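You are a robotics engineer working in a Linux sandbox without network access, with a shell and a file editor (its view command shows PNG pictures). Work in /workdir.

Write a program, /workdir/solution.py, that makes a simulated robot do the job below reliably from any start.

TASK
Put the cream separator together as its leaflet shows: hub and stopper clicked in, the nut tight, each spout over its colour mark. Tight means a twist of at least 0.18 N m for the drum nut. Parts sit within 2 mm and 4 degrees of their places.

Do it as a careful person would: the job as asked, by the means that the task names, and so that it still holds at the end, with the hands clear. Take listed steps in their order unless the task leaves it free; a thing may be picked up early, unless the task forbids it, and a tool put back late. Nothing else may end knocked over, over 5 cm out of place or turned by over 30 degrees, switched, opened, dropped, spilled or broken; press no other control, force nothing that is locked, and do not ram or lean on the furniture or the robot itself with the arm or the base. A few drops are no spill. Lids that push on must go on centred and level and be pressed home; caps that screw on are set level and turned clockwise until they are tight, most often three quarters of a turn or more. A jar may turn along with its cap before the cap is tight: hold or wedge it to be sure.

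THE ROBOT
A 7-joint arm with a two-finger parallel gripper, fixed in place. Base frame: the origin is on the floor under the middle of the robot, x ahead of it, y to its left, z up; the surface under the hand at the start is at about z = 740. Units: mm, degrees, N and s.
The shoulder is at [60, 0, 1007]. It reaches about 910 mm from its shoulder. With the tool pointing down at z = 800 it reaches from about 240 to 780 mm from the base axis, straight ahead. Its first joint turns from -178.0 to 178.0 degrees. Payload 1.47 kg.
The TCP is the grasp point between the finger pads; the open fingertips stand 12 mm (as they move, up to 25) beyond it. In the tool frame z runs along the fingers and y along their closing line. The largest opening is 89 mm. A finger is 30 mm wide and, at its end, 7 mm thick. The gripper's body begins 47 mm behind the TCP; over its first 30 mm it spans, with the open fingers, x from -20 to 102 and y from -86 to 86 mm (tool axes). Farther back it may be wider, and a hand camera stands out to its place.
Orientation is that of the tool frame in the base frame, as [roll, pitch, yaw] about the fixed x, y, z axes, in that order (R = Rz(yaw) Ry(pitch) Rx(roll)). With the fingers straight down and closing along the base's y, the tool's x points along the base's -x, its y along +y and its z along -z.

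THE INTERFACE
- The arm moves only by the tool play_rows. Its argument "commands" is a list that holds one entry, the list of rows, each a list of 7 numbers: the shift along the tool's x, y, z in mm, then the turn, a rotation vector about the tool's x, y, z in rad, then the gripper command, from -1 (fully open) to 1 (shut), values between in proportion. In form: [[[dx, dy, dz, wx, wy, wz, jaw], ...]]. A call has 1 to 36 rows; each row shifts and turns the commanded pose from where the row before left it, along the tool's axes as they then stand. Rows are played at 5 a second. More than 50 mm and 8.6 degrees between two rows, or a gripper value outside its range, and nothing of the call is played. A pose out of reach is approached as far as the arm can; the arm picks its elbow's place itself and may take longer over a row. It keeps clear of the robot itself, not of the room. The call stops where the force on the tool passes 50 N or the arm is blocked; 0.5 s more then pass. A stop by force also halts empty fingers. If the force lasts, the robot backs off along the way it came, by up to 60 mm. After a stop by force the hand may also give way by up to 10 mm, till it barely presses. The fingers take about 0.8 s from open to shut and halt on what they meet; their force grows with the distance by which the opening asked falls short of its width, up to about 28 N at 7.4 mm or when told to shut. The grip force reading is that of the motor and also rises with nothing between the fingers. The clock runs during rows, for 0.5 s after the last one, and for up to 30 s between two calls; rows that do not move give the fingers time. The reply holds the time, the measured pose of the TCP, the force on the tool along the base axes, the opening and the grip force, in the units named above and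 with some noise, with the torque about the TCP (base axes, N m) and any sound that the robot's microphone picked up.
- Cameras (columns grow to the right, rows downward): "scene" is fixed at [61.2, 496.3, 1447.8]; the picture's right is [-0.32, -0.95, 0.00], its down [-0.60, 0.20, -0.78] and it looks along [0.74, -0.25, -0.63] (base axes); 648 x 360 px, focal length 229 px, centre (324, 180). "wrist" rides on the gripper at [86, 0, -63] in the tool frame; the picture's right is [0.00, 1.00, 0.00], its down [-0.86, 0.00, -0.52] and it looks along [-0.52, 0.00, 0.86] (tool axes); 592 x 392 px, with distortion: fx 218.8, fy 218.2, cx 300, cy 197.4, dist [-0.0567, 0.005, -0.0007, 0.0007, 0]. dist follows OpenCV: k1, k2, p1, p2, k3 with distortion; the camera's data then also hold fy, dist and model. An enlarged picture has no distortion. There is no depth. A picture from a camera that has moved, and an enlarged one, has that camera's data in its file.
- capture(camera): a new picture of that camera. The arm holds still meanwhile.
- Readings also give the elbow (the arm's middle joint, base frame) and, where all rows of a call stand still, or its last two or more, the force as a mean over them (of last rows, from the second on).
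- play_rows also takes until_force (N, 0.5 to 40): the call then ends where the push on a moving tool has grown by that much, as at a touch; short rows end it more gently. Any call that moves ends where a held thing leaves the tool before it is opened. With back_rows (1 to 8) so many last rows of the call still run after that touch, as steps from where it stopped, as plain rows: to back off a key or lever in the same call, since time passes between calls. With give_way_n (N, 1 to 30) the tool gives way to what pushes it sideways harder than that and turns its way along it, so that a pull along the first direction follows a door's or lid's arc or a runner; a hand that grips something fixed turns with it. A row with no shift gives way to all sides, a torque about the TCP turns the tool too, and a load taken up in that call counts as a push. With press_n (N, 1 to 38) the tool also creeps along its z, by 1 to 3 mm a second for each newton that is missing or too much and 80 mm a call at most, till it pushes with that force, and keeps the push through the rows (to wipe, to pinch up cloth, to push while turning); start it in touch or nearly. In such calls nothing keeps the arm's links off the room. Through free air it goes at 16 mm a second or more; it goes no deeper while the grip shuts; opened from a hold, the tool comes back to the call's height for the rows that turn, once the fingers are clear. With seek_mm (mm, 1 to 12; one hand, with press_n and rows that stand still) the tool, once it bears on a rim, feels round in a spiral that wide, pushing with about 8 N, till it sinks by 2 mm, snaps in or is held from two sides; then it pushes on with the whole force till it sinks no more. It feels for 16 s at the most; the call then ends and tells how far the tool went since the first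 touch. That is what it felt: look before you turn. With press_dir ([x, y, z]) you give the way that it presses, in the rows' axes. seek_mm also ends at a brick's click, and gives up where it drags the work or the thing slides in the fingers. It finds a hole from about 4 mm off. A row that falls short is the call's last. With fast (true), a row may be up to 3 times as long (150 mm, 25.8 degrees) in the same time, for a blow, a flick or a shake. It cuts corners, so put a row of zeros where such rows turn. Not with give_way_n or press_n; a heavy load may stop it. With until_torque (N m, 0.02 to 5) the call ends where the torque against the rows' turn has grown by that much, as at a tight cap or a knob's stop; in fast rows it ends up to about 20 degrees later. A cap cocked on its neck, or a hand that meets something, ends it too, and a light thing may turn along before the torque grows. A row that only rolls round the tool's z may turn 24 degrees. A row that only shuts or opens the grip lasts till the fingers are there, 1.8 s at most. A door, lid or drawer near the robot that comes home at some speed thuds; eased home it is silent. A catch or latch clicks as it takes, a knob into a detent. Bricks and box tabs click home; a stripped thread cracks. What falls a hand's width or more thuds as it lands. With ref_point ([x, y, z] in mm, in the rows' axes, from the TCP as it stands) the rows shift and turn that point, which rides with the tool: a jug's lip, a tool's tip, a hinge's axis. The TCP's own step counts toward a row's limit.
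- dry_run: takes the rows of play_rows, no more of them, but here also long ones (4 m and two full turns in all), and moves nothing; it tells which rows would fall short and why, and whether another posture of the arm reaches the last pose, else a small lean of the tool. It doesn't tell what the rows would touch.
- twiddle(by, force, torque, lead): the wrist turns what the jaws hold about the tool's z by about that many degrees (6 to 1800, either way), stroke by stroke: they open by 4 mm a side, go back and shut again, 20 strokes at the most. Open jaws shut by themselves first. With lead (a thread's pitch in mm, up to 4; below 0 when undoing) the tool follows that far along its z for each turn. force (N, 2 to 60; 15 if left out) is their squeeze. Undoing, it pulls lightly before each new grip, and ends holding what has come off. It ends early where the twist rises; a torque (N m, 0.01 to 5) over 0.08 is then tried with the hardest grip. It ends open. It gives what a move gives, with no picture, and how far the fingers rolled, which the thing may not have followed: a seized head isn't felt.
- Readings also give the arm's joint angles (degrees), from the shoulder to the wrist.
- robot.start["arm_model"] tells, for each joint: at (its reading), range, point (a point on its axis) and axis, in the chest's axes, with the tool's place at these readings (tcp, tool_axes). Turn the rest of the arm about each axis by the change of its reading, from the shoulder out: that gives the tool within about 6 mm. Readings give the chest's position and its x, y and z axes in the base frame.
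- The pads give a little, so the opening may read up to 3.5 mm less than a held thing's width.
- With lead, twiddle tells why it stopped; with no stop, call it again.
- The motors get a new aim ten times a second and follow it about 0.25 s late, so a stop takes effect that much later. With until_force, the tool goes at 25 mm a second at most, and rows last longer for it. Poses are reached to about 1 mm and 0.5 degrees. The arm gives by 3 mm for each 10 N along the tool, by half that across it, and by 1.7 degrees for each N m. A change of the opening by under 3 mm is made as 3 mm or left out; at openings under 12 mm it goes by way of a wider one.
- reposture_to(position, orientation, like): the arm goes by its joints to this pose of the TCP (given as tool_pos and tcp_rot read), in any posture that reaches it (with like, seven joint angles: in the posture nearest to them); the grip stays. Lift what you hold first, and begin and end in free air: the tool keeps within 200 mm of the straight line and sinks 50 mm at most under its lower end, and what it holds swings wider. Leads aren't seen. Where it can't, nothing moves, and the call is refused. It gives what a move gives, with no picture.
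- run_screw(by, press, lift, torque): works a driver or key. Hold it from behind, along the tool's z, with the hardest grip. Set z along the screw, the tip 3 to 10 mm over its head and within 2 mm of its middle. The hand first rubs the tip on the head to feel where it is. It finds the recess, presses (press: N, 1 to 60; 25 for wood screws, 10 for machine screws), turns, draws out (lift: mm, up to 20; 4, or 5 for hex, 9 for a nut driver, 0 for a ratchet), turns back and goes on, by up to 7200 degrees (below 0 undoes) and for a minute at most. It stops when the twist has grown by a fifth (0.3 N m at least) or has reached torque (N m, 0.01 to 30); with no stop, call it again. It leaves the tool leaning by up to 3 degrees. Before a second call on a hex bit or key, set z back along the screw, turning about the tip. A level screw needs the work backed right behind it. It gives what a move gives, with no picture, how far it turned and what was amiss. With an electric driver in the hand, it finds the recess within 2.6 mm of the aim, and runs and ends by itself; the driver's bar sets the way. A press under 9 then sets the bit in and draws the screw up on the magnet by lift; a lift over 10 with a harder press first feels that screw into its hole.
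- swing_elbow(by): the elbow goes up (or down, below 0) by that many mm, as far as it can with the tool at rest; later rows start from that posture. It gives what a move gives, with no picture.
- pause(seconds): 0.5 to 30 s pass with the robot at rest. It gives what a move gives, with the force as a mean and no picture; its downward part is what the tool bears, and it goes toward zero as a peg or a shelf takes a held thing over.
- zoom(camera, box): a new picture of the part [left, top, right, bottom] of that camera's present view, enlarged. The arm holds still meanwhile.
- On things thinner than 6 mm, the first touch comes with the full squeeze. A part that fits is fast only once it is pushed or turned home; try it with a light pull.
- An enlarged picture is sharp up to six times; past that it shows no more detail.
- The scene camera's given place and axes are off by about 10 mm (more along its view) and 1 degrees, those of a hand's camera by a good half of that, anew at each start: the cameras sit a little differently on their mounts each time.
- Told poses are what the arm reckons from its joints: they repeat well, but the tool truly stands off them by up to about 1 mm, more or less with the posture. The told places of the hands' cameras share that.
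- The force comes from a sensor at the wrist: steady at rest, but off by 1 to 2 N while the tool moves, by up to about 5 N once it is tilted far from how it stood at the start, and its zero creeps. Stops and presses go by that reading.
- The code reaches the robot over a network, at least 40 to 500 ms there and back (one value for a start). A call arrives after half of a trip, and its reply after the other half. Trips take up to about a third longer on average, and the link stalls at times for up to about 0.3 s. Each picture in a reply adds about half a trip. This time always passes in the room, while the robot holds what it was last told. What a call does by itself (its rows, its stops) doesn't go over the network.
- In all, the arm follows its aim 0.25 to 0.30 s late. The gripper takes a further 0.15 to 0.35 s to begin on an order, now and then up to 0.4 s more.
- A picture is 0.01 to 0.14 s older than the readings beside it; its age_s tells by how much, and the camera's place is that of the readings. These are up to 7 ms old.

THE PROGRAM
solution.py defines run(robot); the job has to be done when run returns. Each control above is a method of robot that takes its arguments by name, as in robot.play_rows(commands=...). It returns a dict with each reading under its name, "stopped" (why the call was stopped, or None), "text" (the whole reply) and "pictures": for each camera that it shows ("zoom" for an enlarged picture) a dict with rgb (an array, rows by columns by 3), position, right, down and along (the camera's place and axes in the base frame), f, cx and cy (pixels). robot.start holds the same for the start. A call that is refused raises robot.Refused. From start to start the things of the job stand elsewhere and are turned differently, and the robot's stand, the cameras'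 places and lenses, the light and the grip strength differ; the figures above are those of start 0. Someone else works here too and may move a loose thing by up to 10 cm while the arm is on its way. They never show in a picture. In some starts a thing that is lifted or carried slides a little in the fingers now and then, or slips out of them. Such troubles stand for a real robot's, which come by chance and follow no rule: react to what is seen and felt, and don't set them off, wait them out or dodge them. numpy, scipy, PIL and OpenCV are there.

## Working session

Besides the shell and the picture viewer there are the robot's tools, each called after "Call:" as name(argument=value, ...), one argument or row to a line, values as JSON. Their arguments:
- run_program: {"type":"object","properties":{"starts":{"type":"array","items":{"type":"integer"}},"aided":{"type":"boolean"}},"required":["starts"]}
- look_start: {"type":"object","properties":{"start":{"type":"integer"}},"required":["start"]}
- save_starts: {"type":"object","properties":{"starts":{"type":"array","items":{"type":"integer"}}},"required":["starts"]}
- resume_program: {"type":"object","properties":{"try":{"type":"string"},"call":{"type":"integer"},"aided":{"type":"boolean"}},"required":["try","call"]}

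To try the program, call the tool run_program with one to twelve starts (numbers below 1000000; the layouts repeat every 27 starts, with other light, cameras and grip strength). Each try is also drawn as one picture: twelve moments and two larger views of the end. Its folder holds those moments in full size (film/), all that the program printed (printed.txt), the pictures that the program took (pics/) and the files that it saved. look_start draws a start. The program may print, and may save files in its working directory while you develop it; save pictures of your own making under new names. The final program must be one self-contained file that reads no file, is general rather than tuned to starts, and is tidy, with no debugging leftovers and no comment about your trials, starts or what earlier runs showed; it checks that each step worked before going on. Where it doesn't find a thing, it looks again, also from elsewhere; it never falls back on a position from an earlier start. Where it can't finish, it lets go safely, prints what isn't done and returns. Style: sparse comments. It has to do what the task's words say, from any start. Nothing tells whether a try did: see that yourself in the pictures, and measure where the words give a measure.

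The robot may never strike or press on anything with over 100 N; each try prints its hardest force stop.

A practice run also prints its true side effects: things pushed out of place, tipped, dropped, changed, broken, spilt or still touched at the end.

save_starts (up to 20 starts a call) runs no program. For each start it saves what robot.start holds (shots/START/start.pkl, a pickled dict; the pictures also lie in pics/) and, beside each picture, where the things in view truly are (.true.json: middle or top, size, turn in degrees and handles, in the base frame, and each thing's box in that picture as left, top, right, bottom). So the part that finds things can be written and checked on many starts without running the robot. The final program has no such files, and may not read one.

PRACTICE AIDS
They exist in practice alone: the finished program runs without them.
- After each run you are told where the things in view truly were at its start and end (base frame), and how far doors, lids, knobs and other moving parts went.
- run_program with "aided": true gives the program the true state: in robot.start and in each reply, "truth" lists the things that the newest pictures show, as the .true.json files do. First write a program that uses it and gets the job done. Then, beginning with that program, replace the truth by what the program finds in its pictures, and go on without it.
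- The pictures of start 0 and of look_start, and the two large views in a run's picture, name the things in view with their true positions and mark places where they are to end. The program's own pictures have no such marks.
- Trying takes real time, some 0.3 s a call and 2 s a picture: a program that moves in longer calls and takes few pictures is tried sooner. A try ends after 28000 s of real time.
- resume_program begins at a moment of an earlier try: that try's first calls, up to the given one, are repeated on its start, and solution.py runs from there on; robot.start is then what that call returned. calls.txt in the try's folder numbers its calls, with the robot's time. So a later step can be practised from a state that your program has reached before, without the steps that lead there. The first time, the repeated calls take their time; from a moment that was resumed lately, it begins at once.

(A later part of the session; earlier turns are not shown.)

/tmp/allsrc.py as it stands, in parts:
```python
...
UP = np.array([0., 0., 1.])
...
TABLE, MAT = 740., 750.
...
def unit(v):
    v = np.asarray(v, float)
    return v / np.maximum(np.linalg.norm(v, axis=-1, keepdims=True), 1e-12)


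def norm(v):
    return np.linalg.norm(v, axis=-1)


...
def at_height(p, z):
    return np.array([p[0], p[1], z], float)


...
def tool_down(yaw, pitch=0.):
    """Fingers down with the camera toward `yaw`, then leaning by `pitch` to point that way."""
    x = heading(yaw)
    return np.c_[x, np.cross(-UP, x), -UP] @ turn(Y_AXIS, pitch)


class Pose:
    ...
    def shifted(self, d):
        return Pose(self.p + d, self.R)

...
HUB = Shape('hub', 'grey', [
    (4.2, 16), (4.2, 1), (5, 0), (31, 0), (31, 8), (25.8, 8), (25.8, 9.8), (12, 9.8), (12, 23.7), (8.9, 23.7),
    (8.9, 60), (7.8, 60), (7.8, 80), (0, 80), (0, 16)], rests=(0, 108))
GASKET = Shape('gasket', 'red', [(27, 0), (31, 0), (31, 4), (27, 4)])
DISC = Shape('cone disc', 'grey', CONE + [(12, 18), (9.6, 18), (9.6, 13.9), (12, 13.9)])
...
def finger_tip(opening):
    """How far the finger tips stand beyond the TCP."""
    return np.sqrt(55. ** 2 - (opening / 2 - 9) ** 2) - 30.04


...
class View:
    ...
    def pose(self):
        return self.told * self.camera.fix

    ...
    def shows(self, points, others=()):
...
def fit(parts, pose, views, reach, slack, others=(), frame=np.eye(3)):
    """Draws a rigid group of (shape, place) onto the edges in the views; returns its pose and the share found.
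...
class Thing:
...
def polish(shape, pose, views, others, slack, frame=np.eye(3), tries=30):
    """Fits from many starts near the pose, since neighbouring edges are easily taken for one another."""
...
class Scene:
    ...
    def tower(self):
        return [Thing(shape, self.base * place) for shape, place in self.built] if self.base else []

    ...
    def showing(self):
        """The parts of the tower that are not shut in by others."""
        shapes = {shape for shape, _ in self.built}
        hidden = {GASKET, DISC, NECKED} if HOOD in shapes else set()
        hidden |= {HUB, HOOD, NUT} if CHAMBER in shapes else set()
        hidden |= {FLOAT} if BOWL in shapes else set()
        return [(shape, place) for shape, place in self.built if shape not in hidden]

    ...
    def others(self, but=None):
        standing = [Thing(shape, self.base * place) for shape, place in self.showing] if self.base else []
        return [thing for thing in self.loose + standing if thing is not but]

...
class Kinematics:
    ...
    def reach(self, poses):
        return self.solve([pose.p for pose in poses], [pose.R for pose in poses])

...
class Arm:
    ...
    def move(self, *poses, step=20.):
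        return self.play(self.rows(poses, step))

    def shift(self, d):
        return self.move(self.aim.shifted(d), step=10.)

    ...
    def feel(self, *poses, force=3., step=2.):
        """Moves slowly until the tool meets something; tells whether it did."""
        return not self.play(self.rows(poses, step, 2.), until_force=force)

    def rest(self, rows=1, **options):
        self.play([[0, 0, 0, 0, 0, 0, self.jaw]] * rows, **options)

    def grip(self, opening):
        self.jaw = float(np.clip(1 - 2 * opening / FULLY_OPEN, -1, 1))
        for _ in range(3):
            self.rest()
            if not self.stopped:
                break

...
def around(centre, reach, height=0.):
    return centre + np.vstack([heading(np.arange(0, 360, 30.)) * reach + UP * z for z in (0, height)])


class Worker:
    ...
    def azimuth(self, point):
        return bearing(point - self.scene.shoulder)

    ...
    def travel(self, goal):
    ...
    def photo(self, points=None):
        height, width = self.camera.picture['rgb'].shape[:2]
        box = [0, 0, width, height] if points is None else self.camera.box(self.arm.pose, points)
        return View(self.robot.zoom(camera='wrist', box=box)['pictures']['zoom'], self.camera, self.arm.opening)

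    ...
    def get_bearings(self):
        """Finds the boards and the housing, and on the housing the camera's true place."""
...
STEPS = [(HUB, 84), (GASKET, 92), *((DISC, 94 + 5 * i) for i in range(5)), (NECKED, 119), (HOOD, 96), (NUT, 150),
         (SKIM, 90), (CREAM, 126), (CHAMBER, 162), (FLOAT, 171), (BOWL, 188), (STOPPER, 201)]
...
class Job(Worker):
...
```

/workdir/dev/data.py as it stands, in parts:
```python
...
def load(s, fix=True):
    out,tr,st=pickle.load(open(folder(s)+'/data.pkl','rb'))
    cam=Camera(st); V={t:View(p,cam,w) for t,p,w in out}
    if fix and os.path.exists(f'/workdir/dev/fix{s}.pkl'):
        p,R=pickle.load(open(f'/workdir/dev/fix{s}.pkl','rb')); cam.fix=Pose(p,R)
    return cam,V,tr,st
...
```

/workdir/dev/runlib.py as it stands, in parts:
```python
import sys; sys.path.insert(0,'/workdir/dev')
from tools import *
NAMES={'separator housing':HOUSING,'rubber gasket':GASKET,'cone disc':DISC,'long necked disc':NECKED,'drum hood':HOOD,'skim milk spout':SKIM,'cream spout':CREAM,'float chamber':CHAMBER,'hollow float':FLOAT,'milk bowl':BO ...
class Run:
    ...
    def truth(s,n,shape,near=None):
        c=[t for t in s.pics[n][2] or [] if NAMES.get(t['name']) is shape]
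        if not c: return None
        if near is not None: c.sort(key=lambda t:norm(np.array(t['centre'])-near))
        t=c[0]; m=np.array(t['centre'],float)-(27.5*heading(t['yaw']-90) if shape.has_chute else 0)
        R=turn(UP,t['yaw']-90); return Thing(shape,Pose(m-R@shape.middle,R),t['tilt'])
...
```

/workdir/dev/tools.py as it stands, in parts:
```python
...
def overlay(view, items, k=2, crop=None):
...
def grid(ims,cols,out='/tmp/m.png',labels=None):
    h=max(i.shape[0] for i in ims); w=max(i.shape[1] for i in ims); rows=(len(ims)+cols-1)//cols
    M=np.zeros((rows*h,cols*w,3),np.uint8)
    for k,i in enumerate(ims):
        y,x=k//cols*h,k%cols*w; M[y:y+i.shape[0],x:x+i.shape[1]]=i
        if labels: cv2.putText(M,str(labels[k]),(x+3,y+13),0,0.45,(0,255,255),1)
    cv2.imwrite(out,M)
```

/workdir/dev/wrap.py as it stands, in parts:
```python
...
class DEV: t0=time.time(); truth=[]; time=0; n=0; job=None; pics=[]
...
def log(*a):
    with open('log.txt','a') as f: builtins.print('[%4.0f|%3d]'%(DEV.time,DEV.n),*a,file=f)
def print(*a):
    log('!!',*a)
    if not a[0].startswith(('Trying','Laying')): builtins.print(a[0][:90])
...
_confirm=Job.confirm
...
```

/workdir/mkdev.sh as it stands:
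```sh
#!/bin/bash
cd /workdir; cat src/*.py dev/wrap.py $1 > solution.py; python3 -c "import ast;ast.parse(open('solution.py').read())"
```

View /tmp/m.png

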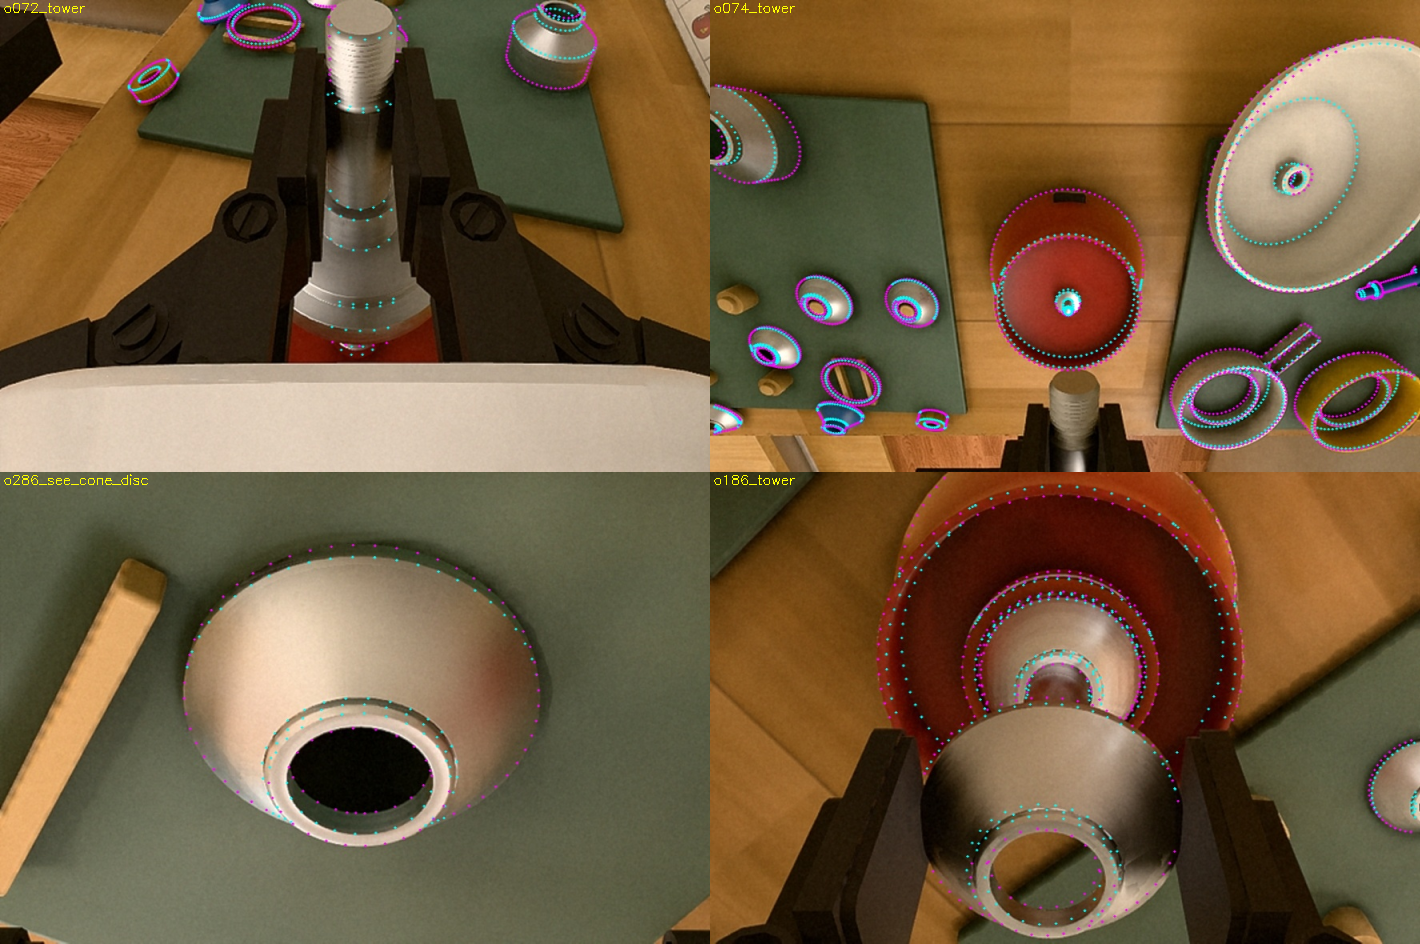

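```bash
cd /workdir; awk '/def close_on/,/def in_the_way/' runs/030_start20/solution.py | head -32; grep -n "^RIM" runs/030_start20/solution.py; awk '/def grip\(/,/def jump/' runs/030_start20/solution.py; awk '/^def finger_tip/,/^def hand_boxes/' runs/030_start20/solution.py; sed -n '299,305p' runs/034_start20/calls.txt; ls runs/034_start20/film runs/034_start20/pics | head -20
```

```text
    def close_on(self, thing, grip, tool):
        arm, axis = self.arm, tool.axis
        growth = finger_tip(grip.width) - finger_tip(grip.opening)
        touched = arm.feel(tool.shifted(-7 * axis), force=4., step=4.)
        if not touched:
            arm.move(tool.shifted(-7 * axis))
            touched = arm.feel(tool.shifted(axis * (growth + 1.5) * grip.shallow), step=1.2)
        short = (tool.p - arm.pose.p) @ axis + growth
        if not touched or short < 2 + .3 * grip.reaches[-1]:
            if touched:
                arm.shift(-axis * growth)
            arm.grip(0)
            if abs(arm.opening - grip.width + .5) < (3.5 if grip.width > 6 else 2.6):
                return
            arm.grip(grip.opening)
        arm.shift(-55 * axis)
        self.shunned.append(tool)
        self.forget(thing)
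        raise Mishap(f'the fingers did not get round the {thing.shape.name}')

    def in_the_way(self, thing):
951:RIM = Grip(0, 2, (5, 2), 50, 8, 12)
    def grip(self, opening):
        self.jaw = float(np.clip(1 - 2 * opening / FULLY_OPEN, -1, 1))
        for _ in range(3):
            self.rest()
            if not self.stopped:
                break

    def jump(self, pose, joints):
def finger_tip(opening):
    """How far the finger tips stand beyond the TCP."""
    return np.sqrt(55. ** 2 - (opening / 2 - 9) ** 2) - 30.04


def hand_boxes(opening):
299 542.5 s play_rows
300 543.4 s play_rows
301 546.1 s play_rows
302 547.0 s play_rows
303 549.1 s play_rows
304 550.0 s play_rows
305 552.5 s play_rows
runs/034_start20/film:
00_0s.png
01_32s.png
02_60s.png
03_101s.png
04_153s.png
05_193s.png
06_241s.png
07_301s.png
08_373s.png
09_517s.png
10_643s.png
11_764s.png

runs/034_start20/pics:
000_scene.json
000_scene.png
000_wrist.json
000_wrist.png
002_zoom.json
```

```bash
cd /workdir; dev/lg 034_start20 0 66 | grep -E 'survey|plan' | cut -c1-60; cat > /tmp/tw_disc.py <<'E'
RESUME='/workdir/runs/034_start20/state0.pkl'
def tweak(j):
    def go():
        a=j.arm
        t=min((t for t in j.scene.loose if t.shape is DISC),key=lambda t:norm(t.middle-[370,290,759]))
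        k=0
        for lean,mode in product((0,6,12),('back','stay','deep','back46','stay46','press')):
          for rep in range(2):
            k+=1
            R=tool_down(40+25*(k%3),lean); side=10*(lean>0)
            def tool():
                depth=(2-(15-side)*np.sin(np.radians(lean)))/np.cos(np.radians(lean))
                return Pose(t.pose.p+UP*2-R@np.array([-side,0,finger_tip(50)-depth]),R)
            a.grip(58); j.travel(tool()*Pose(-55*UP)); _confirm(j,t); T=tool()
            a.move(T.shifted(-5*T.axis)); hit=a.feel(T.shifted(T.axis*4),step=1.2); z0=a.pose.p[2]-T.p[2]
            if mode.startswith('back'): a.shift(-T.axis*1.4)
            if mode=='deep': a.shift(T.axis*1.5)
            if mode=='press': a.jaw=1.; a.rest(1,press_n=6)
            else: a.grip(45 if '46' in mode else 0)
            w,z1,F=a.opening,a.pose.p[2]-T.p[2],a.force
            ok=False
            if w>40:
                a.move(T.shifted(UP*15),step=3.); ok=a.opening>40; w2=a.opening
                if ok: a.feel(T.shifted(-UP*1))
                else: a.shift(UP*20)
            log(lean,mode,hit,'touch %.1f closed %.1f w %.1f Fz %.1f'%(z0,z1,w,F[2]),ok,a.opening)
            a.grip(58); a.shift(UP*30)
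    j.assemble=go
E
./mkdev.sh /tmp/tw_disc.py; grep -n zoom runs/034_start20/calls.txt | sed -n '28,34p'
```

```text
[63] survey; boards [([440.6,241.4],-90.4),([424.9,-305.7],-
[63] plan hub cost 1.8 w 18 lean 16 tool tilt 16 [538.7,119.
57:57 110.2 s zoom
59:59 113.3 s zoom
61:61 117.5 s zoom
63:63 121.4 s zoom
67:67 158.0 s zoom
74:74 171.4 s zoom
76:76 173.6 s zoom
```

Call:
resume_program(
  try="034_start20",
  call=63,
  aided=true,
)

```text
start 20: the program ran to its end; ended at 146 s after 15 calls; force stops 0; side effects: none; picture: runs/035_start20/film.png
truly, at the start (base frame, mm): separator housing middle [435.0, -27.0, 790.0], turned -88.0 degrees; rubber gasket middle [330.0, 200.0, 760.0], turned -91.0 degrees; cone disc middle [432.0, 370.0, 767.0], turned -90.0 degrees; cone disc middle [370.0, 290.0, 759.0], turned 76.0 degrees; cone disc middle [431.0, 198.0, 767.0], turned -90.0 degrees; cone disc middle [430.0, 112.0, 767.0], turned -90.0 degrees; cone disc middle [357.0, 150.0, 759.0], turned 134.0 degrees; long necked disc middle [264.0, 266.0, 758.0], turned -140.0 degrees; drum hood middle [541.0, 211.0, 777.0], turned -90.0 degrees; skim milk spout middle [351.0, -225.0, 771.0], turned 48.0 degrees; cream spout middle [324.0, -386.0, 771.0], turned -10.0 degrees; float chamber middle [601.0, 356.0, 765.0], turned 69.0 degrees; hollow float middle [473.0, -483.0, 754.0], turned 1.0 degrees; milk bowl middle [601.0, -207.0, 781.0], turned -90.0 degrees; drum hub middle [540.0, 116.0, 790.0], turned -90.0 degrees; drum nut middle [280.0, 64.0, 751.0], turned -168.0 degrees
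truly, at the end (base frame, mm): separator housing middle [435.0, -27.0, 790.0], turned -88.0 degrees; rubber gasket middle [346.0, 196.0, 760.0], turned -91.0 degrees; cone disc middle [450.0, 365.0, 767.0], turned -91.0 degrees; cone disc middle [387.0, 285.0, 759.0], turned 76.0 degrees; cone disc middle [447.0, 193.0, 767.0], turned -91.0 degrees; cone disc middle [446.0, 107.0, 767.0], turned -91.0 degrees; cone disc middle [373.0, 145.0, 759.0], turned 133.0 degrees; long necked disc middle [267.0, 264.0, 752.0], turned -153.0 degrees; drum hood middle [558.0, 204.0, 777.0], turned -91.0 degrees; skim milk spout middle [351.0, -225.0, 771.0], turned 48.0 degrees; float chamber middle [619.0, 357.0, 764.0], turned 69.0 degrees; hollow float middle [473.0, -483.0, 754.0], turned 1.0 degrees; milk bowl middle [601.0, -207.0, 781.0], turned -90.0 degrees; drum hub middle [556.0, 109.0, 790.0], turned -91.0 degrees; drum nut middle [288.0, 61.0, 751.0], turned 165.0 degrees; milk stopper middle [484.0, -252.0, 760.0], turned 97.0 degrees
Stopped: the cone disc is not where it was. Not put on: hub, gasket, cone disc, cone disc,
```

```bash
cd /workdir; ls runs | tail -1; dev/lg 035 | grep -v 'play_rows' | head -50
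```

```text
035_start20
[8] 0 back True touch 16.0 closed 22.9 w 0.0 Fz 10.9 False 0.0
[14] !! Stopped: the cone disc is not where it was. Not put on: hub,gasket,cone disc,cone disc,cone disc,cone disc,cone disc,long necked dis
[15] end,real 124 s
```

```bash
cd /workdir; sed -i 's/tool_down(40+25\*(k%3),lean)/tool_down(-5+10*(k%3),lean)/; s/a.move(T.shifted(-5\*T.axis)); hit/assert not a.feel(T.shifted(-5*T.axis),step=4.); hit/' /tmp/tw_disc.py; ./mkdev.sh /tmp/tw_disc.py
```

```text
(no output)
```

Call:
resume_program(
  try="034_start20",
  call=63,
  aided=true,
)

```text
start 20: the program ran to its end; ended at 620 s after 296 calls; force stops 2, the hardest at 50 N; side effects: sep board a is still touched; picture: runs/036_start20/film.png
truly, at the start (base frame, mm): separator housing middle [435.0, -27.0, 790.0], turned -88.0 degrees; rubber gasket middle [330.0, 200.0, 760.0], turned -91.0 degrees; cone disc middle [432.0, 370.0, 767.0], turned -90.0 degrees; cone disc middle [370.0, 290.0, 759.0], turned 76.0 degrees; cone disc middle [431.0, 198.0, 767.0], turned -90.0 degrees; cone disc middle [430.0, 112.0, 767.0], turned -90.0 degrees; cone disc middle [357.0, 150.0, 759.0], turned 134.0 degrees; long necked disc middle [264.0, 266.0, 758.0], turned -140.0 degrees; drum hood middle [541.0, 211.0, 777.0], turned -90.0 degrees; skim milk spout middle [351.0, -225.0, 771.0], turned 48.0 degrees; cream spout middle [324.0, -386.0, 771.0], turned -10.0 degrees; float chamber middle [601.0, 356.0, 765.0], turned 69.0 degrees; hollow float middle [473.0, -483.0, 754.0], turned 1.0 degrees; milk bowl middle [601.0, -207.0, 781.0], turned -90.0 degrees; drum hub middle [540.0, 116.0, 790.0], turned -90.0 degrees; drum nut middle [280.0, 64.0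, 751.0], turned -168.0 degrees
truly, at the end (base frame, mm): separator housing middle [435.0, -27.0, 790.0], turned -88.0 degrees; rubber gasket middle [327.0, 199.0, 760.0], turned -90.0 degrees; cone disc middle [428.0, 370.0, 767.0], turned -90.0 degrees; cone disc middle [393.0, 303.0, 759.0], turned 38.0 degrees; cone disc middle [428.0, 198.0, 767.0], turned -90.0 degrees; cone disc middle [428.0, 112.0, 767.0], turned -90.0 degrees; cone disc middle [355.0, 149.0, 759.0], turned 134.0 degrees; long necked disc middle [252.0, 264.0, 756.0], turned -139.0 degrees; drum hood middle [538.0, 211.0, 777.0], turned -90.0 degrees; skim milk spout middle [351.0, -225.0, 771.0], turned 48.0 degrees; cream spout middle [324.0, -386.0, 771.0], turned -10.0 degrees; float chamber middle [602.0, 370.0, 763.0], turned 65.0 degrees; hollow float middle [473.0, -483.0, 754.0], turned 1.0 degrees; milk bowl middle [601.0, -207.0, 781.0], turned -90.0 degrees; drum hub middle [538.0, 116.0, 790.0], turned -90.0 degrees; drum nut middle [280.0, 60.0, 751.0], turned -169.0 degrees
CRASH
```

```bash
cd /workdir; ls runs | tail -1; dev/lg 036 | grep -v 'play_rows' | head -50
```

```text
036_start20
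[9] 0 back True touch -0.9 closed 0.9 w 48.8 Fz 0.5 True 48.8
[20] 0 back True touch -0.8 closed 1.2 w 50.0 Fz 0.8 True 50.0
[30] 0 stay True touch -0.9 closed 0.9 w 49.2 Fz 2.9 True 49.2
[40] 0 stay True touch -1.0 closed 0.7 w 48.8 Fz 2.8 True 48.8
[51] 0 deep True touch -0.0 closed 1.4 w 50.0 Fz 6.5 True 50.0
[62] 0 deep True touch -0.6 closed 0.7 w 49.6 Fz 6.4 True 49.6
[73] 0 back46 True touch -1.0 closed 0.8 w 48.8 Fz 0.6 True 48.4
[84] 0 back46 True touch -0.9 closed 0.8 w 50.0 Fz 0.6 True 50.0
[94] 0 stay46 True touch -0.7 closed 0.8 w 49.6 Fz 2.7 True 49.6
[104] 0 stay46 True touch -1.0 closed 0.8 w 48.4 Fz 2.4 True 48.4
[114] 0 press True touch 0.2 closed 1.6 w 49.6 Fz 5.8 True 49.6
[124] 0 press True touch -0.7 closed 0.8 w 49.6 Fz 6.0 True 49.6
[135] 6 back True touch -0.6 closed 0.9 w 48.4 Fz 1.8 True 48.4
[146] 6 back True touch -0.8 closed 5.0 w 46.8 Fz 6.4 False 0.0
[156] 6 stay True touch -0.9 closed 0.6 w 48.8 Fz 3.6 True 48.8
[166] 6 stay True touch -0.8 closed 1.0 w 50.0 Fz 2.9 True 50.0
[177] 6 deep True touch -1.0 closed 1.0 w 49.2 Fz 6.3 False 0.0
[188] 6 deep True touch -0.9 closed 0.9 w 49.6 Fz 6.6 True 41.6
[199] 6 back46 True touch -0.5 closed 0.8 w 49.2 Fz 0.7 True 49.2
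[210] 6 back46 True touch -0.8 closed 0.6 w 50.0 Fz 0.5 True 50.0
[220] 6 stay46 True touch -0.7 closed 1.0 w 49.2 Fz 2.8 True 45.2
[230] 6 stay46 True touch -0.8 closed 2.3 w 48.4 Fz 4.2 True 45.2
[240] 6 press True touch -0.7 closed 0.8 w 50.0 Fz 6.1 False 0.0
[250] 6 press True touch -0.9 closed 1.0 w 48.4 Fz 7.0 True 43.2
[261] 12 back True touch -0.6 closed 4.8 w 46.0 Fz 6.1 False 0.0
[270] 12 back True touch -0.6 closed 10.4 w 34.0 Fz 14.1 False 34.0
[280] 12 stay True touch -0.6 closed 1.1 w 48.4 Fz 2.9 True 48.4
[290] 12 stay True touch -0.9 closed 3.8 w 46.8 Fz 7.5 False 0.0
[296] Traceback (most recent call last):
 File "solution.py",line 2012,in run
 try: _run(Spy(robot))
 ~~~~^^^^^^^^^^^^
 File "solution.py",line 1861,in run
 job.assemble()
 ~~~~~~~~~~~~^^
 File "solution.py",line 2031,in go
 assert not a.feel(T.shifted(-5*T.axis),step=4.); hit=a.feel(T.shifted(T.axis*4),step=1.2); z0=a.pose.p[2]-T.p[2]
 ^^^^^^^^^^^^^^^^^^^^^^^^^^^^^^^^^^^^^^^^
AssertionError

[296] end,real 1110 s
```

```bash
cd /workdir
cat > dev/off.py <<'E'
import sys; sys.path.insert(0,'/workdir/dev')
from runlib import *
SHAPES={v.name:v for v in NAMES.values()}
class Fake:
    def __init__(s,st): s.start=st
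def job(run,state='state0'):
    d=pickle.load(open(glob.glob(f'/workdir/runs/{run}*')[0]+f'/{state}.pkl','rb')); j=Job(Fake(d['start']))
    s=j.scene; j.camera.fix=Pose(*d['fix']); s.boards=[Pose(*b) for b in d['boards']]; s.borders=[Pose(*b) for b in d['borders']]; s.screens=[(Pose(*a),b) for a,b in d['screens']]
    s.base=Pose(*d['base']); s.built=[(SHAPES[a],Pose(*b)) for a,b in d['built']]; s.loose=[Thing(SHAPES[a],Pose(*b),c) for a,b,c in d['loose']]; s.unknown_top=None
    j.marks={SHAPES[k]:(Pose(*v[0]),v[1]) for k,v in d['marks'].items()}; j.steps=STEPS[len(s.built)-1:]
    put(j,Pose(at_height(s.base.p,1000),tool_down(j.azimuth(s.base.p)))); return j
def put(j,pose): j.arm.pose=j.arm.aim=pose; j.arm.joints=j.kinematics.reach([pose])[0][0]
def r1(x): return np.round(x,1).tolist()
E
cat > /tmp/a.py <<'E'
from off import *
r=Run('034_start20')
for n in (74,76,122,149,151,184,186,204,222,255,257):
    if n not in r.pics: continue
    v=r[n]; st=sorted((int(f.split('state')[1][:-4]),f) for f in glob.glob(r.dir+'/state*.pkl')); k=[a for a,b in st if a<n][-1]
    j=job('034_start20','state%d'%k); sh=j.steps[0][0]; t=r.truth(n,sh,v.tool.p)
    pose=t.pose
    if sh is GASKET: continue
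    h=polish(sh,pose,[v],j.scene.others(),(6,6,6,8))
    a,s=fit(j.scene.showing,j.scene.base,[v],2,(3,3,.02,.01,.01),[h]); b,s2=fit(j.scene.showing,j.scene.base,[v],2,(3,3,3,.01,.01),[h])
    print(n,sh.name,'ray',r1(unit(h.middle-v.pose.p)),'held err',r1(h.middle-t.middle),'%.2f'%h.score,'locked',r1(a.p-[434,-27,740]),'%.2f'%s,'free',r1(b.p-[434,-27,740]),'%.2f'%s2)
print(r.cam.fix.p, r.d['start']['pictures']['wrist']['f'])
E
cd dev; python3 /tmp/a.py 2>&1 | tail -20; cp /tmp/a.py a_.py; python3 a_.py; rm a_.py
```

```text
Traceback (most recent call last):
  File "/tmp/a.py", line 1, in <module>
    from off import *
ModuleNotFoundError: No module named 'off'
74 hub ray [0.2, 0.4, -0.9] held err [-1.5, -0.6, 1.1] 0.66 locked [-0.3, -0.0, 0.1] 0.56 free [-0.2, -0.0, -0.3] 0.56
76 hub ray [0.2, 0.4, -0.9] held err [-0.9, -0.8, 0.9] 0.66 locked [-0.4, -0.2, 0.1] 0.57 free [-0.4, -0.2, 0.0] 0.57
149 cone disc ray [0.5, 0.4, -0.8] held err [-2.1, -0.3, 1.3] 0.81 locked [-0.4, 0.4, 0.1] 0.52 free [-0.3, 0.5, 0.0] 0.52
151 cone disc ray [0.5, 0.4, -0.8] held err [-1.9, -1.0, 0.9] 0.76 locked [-0.5, 0.1, 0.1] 0.52 free [-0.6, -0.0, 0.4] 0.51
184 cone disc ray [0.4, 0.4, -0.8] held err [-1.2, -0.7, 1.5] 0.81 locked [-0.2, 0.5, 0.1] 0.59 free [-0.3, 0.4, 0.4] 0.60
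186 cone disc ray [0.4, 0.4, -0.8] held err [-1.8, -1.2, 0.8] 0.76 locked [-0.3, -0.0, 0.1] 0.58 free [-0.3, 0.0, 0.9] 0.59
204 cone disc ray [0.4, 0.4, -0.8] held err [-1.5, -0.8, 1.1] 0.78 locked [-0.1, 0.3, 0.1] 0.58 free [-0.2, 0.2, 0.7] 0.59
222 cone disc ray [0.4, 0.4, -0.8] held err [-1.4, -1.0, 1.2] 0.81 locked [-0.5, 0.2, 0.1] 0.60 free [-0.5, 0.1, 0.5] 0.60
255 cone disc ray [0.5, 0.4, -0.8] held err [-1.7, -0.4, 0.9] 0.78 locked [-0.3, 0.1, 0.1] 0.54 free [-0.3, 0.2, 0.2] 0.55
257 cone disc ray [0.5, 0.4, -0.8] held err [-1.4, -1.1, 1.0] 0.77 locked [-0.2, 0.1, 0.1] 0.54 free [-0.3, 0.0, 0.4] 0.55
[ 3.07020048  2.72153281 -2.48883828] 218.8
```

```bash
cd /workdir; export PYTHONPATH=/workdir/dev; cat > /tmp/a.py <<'E'
from off import *
r=Run('034_start20'); j=job('034_start20','state139'); ims=[]
for n in sorted(r.pics):
    if 115<n<150:
        v=r[n]; 
        if v.shows(j.scene.base(np.array([[0,0,165.],[0,0,100]]))).all():
            b,s=fit(j.scene.showing[:1],j.scene.base,[v],2,(3,3,.02,.01,.01),j.scene.tower[1:])
            h=polish(HUB,b.shifted(UP*84),[v],[],(3,3,.05,3),tries=10)
            print(n,r1(unit(h.middle-v.pose.p)),'housing',r1(b.p),'hub base',r1(h.pose.p-b.p),'top',r1(h.pose((0,0,80))-b.p),'%.2f'%h.score,[ (t['name'][:9],t['centre'],t['tilt']) for t in r.pics[n][2] if 'hub' in t['name'] or 'hous' in t['name']])
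            ims.append(overlay(v,[(HUB,b.shifted(UP*84))],3,crop=600))
grid(ims[:4],2)
E
python3 /tmp/a.py; grep -E 'lower|held|tower' runs/030_start20/printed.txt | sed -n '14,34p' | sed 's/|.\{4\}\]/]/' | cut -c1-130
```

```text
[ 295]   held 0.68 shift [0.0, -0.1, -0.0] turn 0.4 err [-1.1, 0.5, -0.2] tilt 0.5/1
[ 295]   tower True 0.53 [433.4, -27.5, 739.7] err [-1.6, -0.5, -0.3] tilt 0.0/0
[ 305]   lowered [1.2, -0.0, 34.6] F [0.5, -0.4, -0.3] q [51, -10, -58, 135, -2, 59, 41]
[ 348]   held 0.62 shift [-2.7, -0.1, 3.2] turn 1.0 err [-6.0, 0.4, -2.2] tilt 0.9/1
[ 348]   tower True 0.50 [433.1, -27.3, 739.7] err [-1.9, -0.3, -0.3] tilt 0.0/0
[ 349]   held 0.67 shift [4.3, -0.1, -3.2] turn 0.4 err [-1.3, 0.3, -0.3] tilt 0.1/0
[ 349]   tower True 0.52 [433.4, -27.2, 739.7] err [-1.6, -0.2, -0.3] tilt 0.0/0
[ 351]   held 0.72 shift [0.2, -0.0, -0.2] turn 0.2 err [-0.5, 0.4, 0.3] tilt 0.2/0
[ 351]   tower True 0.53 [433.4, -27.2, 739.7] err [-1.6, -0.2, -0.3] tilt 0.0/0
[ 360]   lowered [1.4, -0.5, 26.2] F [0.6, 0.7, -0.5] q [42, -8, -46, 136, -7, 57, 7]
[ 406]   held 0.68 shift [1.8, -0.2, -0.2] turn 0.4 err [-0.3, -0.2, 0.0] tilt 0.6/0
[ 406]   tower True 0.49 [433.4, -27.5, 739.7] err [-1.6, -0.5, -0.3] tilt 0.0/0
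[ 408]   held 0.73 shift [-0.0, -0.1, 0.0] turn 0.4 err [-1.4, -0.1, -0.2] tilt 0.3/0
[ 408]   tower True 0.51 [433.5, -27.3, 739.7] err [-1.5, -0.3, -0.3] tilt 0.0/0
[ 418]   lowered [1.1, -0.2, 24.3] F [3.2, 0.9, -1.6] q [30, -7, -35, 136, -2, 58, 22]
[ 486]   held 0.66 shift [-0.1, -0.2, 0.5] turn 0.2 err [-0.6, 0.4, -0.2] tilt 0.3/0
[ 486]   tower True 0.46 [433.5, -27.3, 739.7] err [-1.5, -0.3, -0.3] tilt 0.0/0
[ 487]   held 0.70 shift [0.0, -0.1, -0.0] turn 0.9 err [-1.3, -0.2, -0.0] tilt 1.1/1
[ 487]   tower True 0.51 [433.5, -27.4, 739.7] err [-1.5, -0.4, -0.3] tilt 0.0/0
[ 502]   lowered [1.0, -0.2, 2.8] F [1.7, 1.3, 0.6] q [42, -4, -44, 134, -8, 61, -17]
[ 546]   held 0.64 shift [-1.3, -0.2, 2.9] turn 0.7 err [-4.3, 0.9, -1.8] tilt 0.8/0Traceback (most recent call last):
  File "/tmp/a.py", line 1, in <module>
    from off import *
  File "/workdir/dev/off.py", line 2, in <module>
    from runlib import *
  File "/workdir/dev/runlib.py", line 2, in <module>
    from tools import *
  File "/workdir/dev/tools.py", line 2, in <module>
    import numpy as np, cv2
ModuleNotFoundError: No module named 'cv2'
```

View /tmp/m.png

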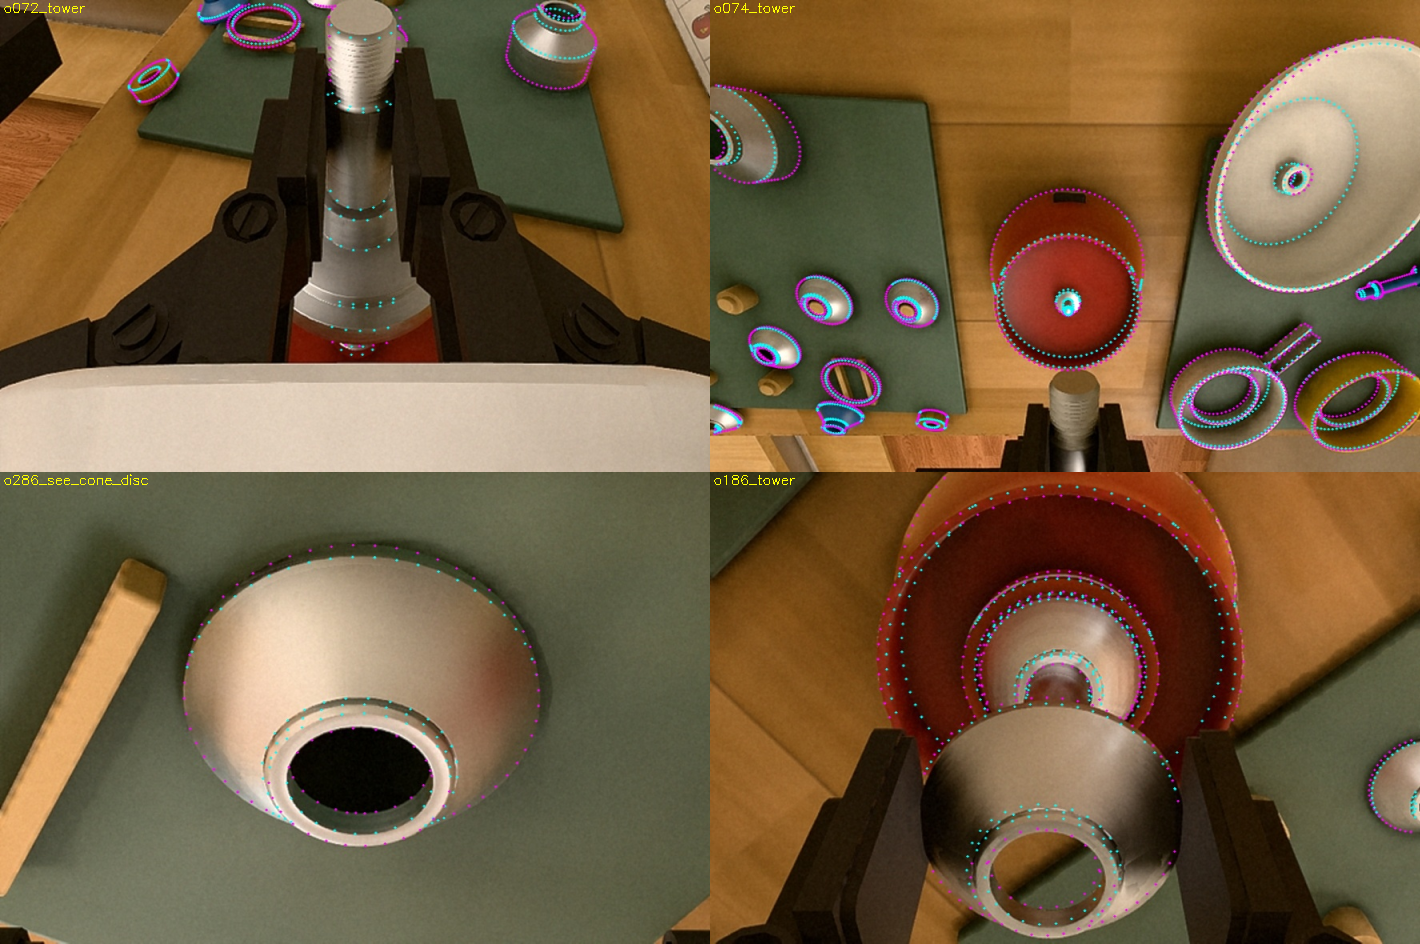

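```bash
cd /workdir; cat > py <<'E'
#!/bin/bash
PYTHONPATH=/workdir/dev:$PYTHONPATH python3 "$@"
E
chmod +x py; ./py /tmp/a.py; head -1 runs/030_start20/printed.txt; dev/lg 034_start20 | head -1; grep -A1 -E "^CONE|^DISC|^HOUSING" runs/030_start20/solution.py | head -12
```

```text
120 [-0.3, 0.5, -0.8] housing [433.8, -27.0, 740.1] hub base [-0.1, -0.1, 84.0] top [0.1, -1.6, 164.0] 0.66 [('separator', [435.0, -27.0, 790.0], 0), ('drum hub', [434.0, -27.0, 864.0], 0)]
122 [-0.3, 0.5, -0.8] housing [433.8, -27.2, 740.1] hub base [-0.1, -0.1, 84.1] top [0.1, -1.5, 164.1] 0.63 [('separator', [435.0, -27.0, 790.0], 0), ('drum hub', [434.0, -27.0, 864.0], 0)]
128 [-0.3, 0.6, -0.7] housing [433.9, -27.4, 740.1] hub base [-0.3, -0.1, 84.0] top [-0.5, -0.9, 164.0] 0.60 [('separator', [435.0, -27.0, 790.0], 0), ('drum hub', [434.0, -27.0, 864.0], 0)]
136 [0.1, 0.0, -1.0] housing [434.0, -27.0, 740.1] hub base [1.0, 0.2, 84.1] top [-1.2, -0.0, 164.0] 0.55 [('separator', [435.0, -27.0, 790.0], 0), ('drum hub', [434.0, -27.0, 864.0], 0)]
139 [0.3, 0.2, -0.9] housing [433.7, -27.1, 740.1] hub base [1.9, 1.3, 84.0] top [-1.4, -0.9, 163.9] 0.62 [('separator', [435.0, -27.0, 790.0], 0), ('drum hub', [434.0, -27.0, 864.0], 0)]
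149 [0.3, 0.2, -0.9] housing [433.6, -26.8, 740.1] hub base [1.7, 1.4, 84.0] top [-1.4, -1.4, 163.9] 0.50 [('separator', [435.0, -27.0, 790.0], 0), ('drum hub', [434.0, -27.0, 864.0], 0)]
[  54|  45] camera [3.0, 4.4, -1.8] [-0.4, 0.3, -0.2] base [433.4, -27.1, 739.7] err [-1.6, -0.1, -0.3] tilt 0.0/0
[27] camera [3.1,2.7,-2.5] [-0.9,0.3,-0.3] base [433.3,-27.3,740.1] err [-1.7,-0.3,0.1] tilt 0.0/0
CONE = [(23.5, 0), (25, 0), (25, 2.7), (13.3, 16), (12.3, 16)]

HOUSING = Shape('housing', 'red', [
    (0, 0), (75.5, 0), (75.5, 6), (57.5, 80), (57.5, 96), (55, 96), (55, 78), (10, 78), (10, 84),
--
DISC = Shape('cone disc', 'grey', CONE + [(12.3, 18), (9.75, 18), (9.75, 14), (12, 14)])
NECKED = Shape('long necked disc', 'blue', CONE + [(12.3, 24), (9.75, 24), (9.75, 14), (12, 14)])
```

View /tmp/m.png

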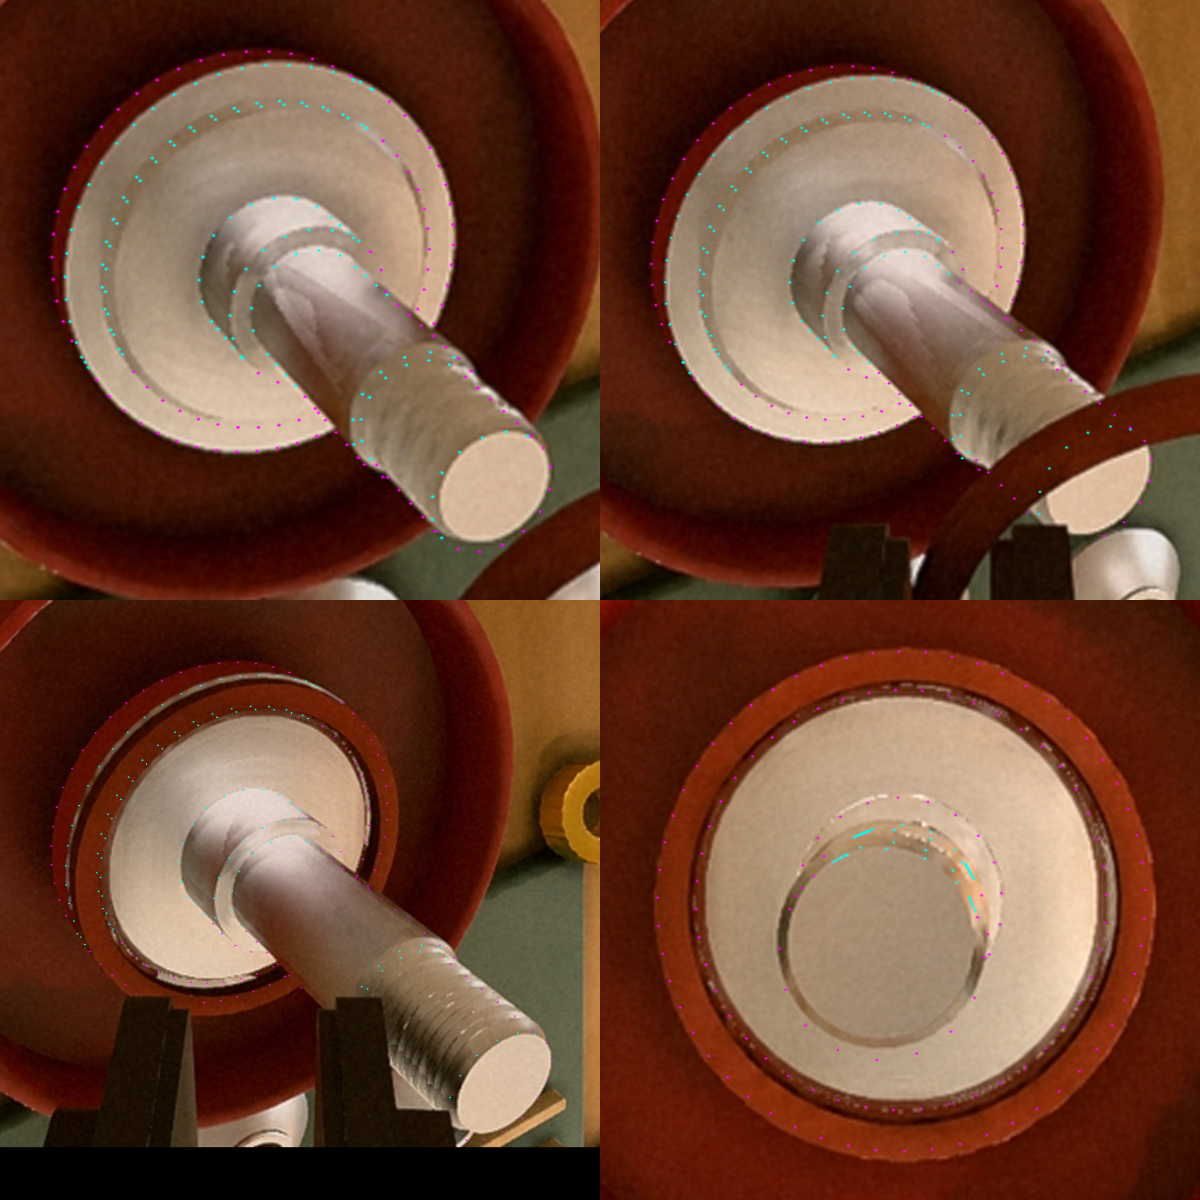

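```bash
cd /workdir; cat > /tmp/tw_cal.py <<'E'
def tweak(j):
    def go():
        j.get_bearings(); a=j.arm; b=j.scene.base.p; az=j.azimuth(b); log('first',DEV.n)
        j.scene.unknown_top=TABLE+60
        ys=list(range(-135,136,45))
        for z in (125,230):
            for y in ys:
                j.travel(Pose(b+UP*z,tool_down(az+y))); j.photo(around(b+UP*90,62) if z<200 else around(b,80,96))
            ys.reverse()
        for w in (0,50):
            a.grip(w); j.photo(a.pose(np.array([[0,-w/2-15,25],[0,w/2+15,25],[15,0,-10],[-15,0,30]])))
    j.assemble=go
E
./mkdev.sh /tmp/tw_cal.py
```

```text
(no output)
```

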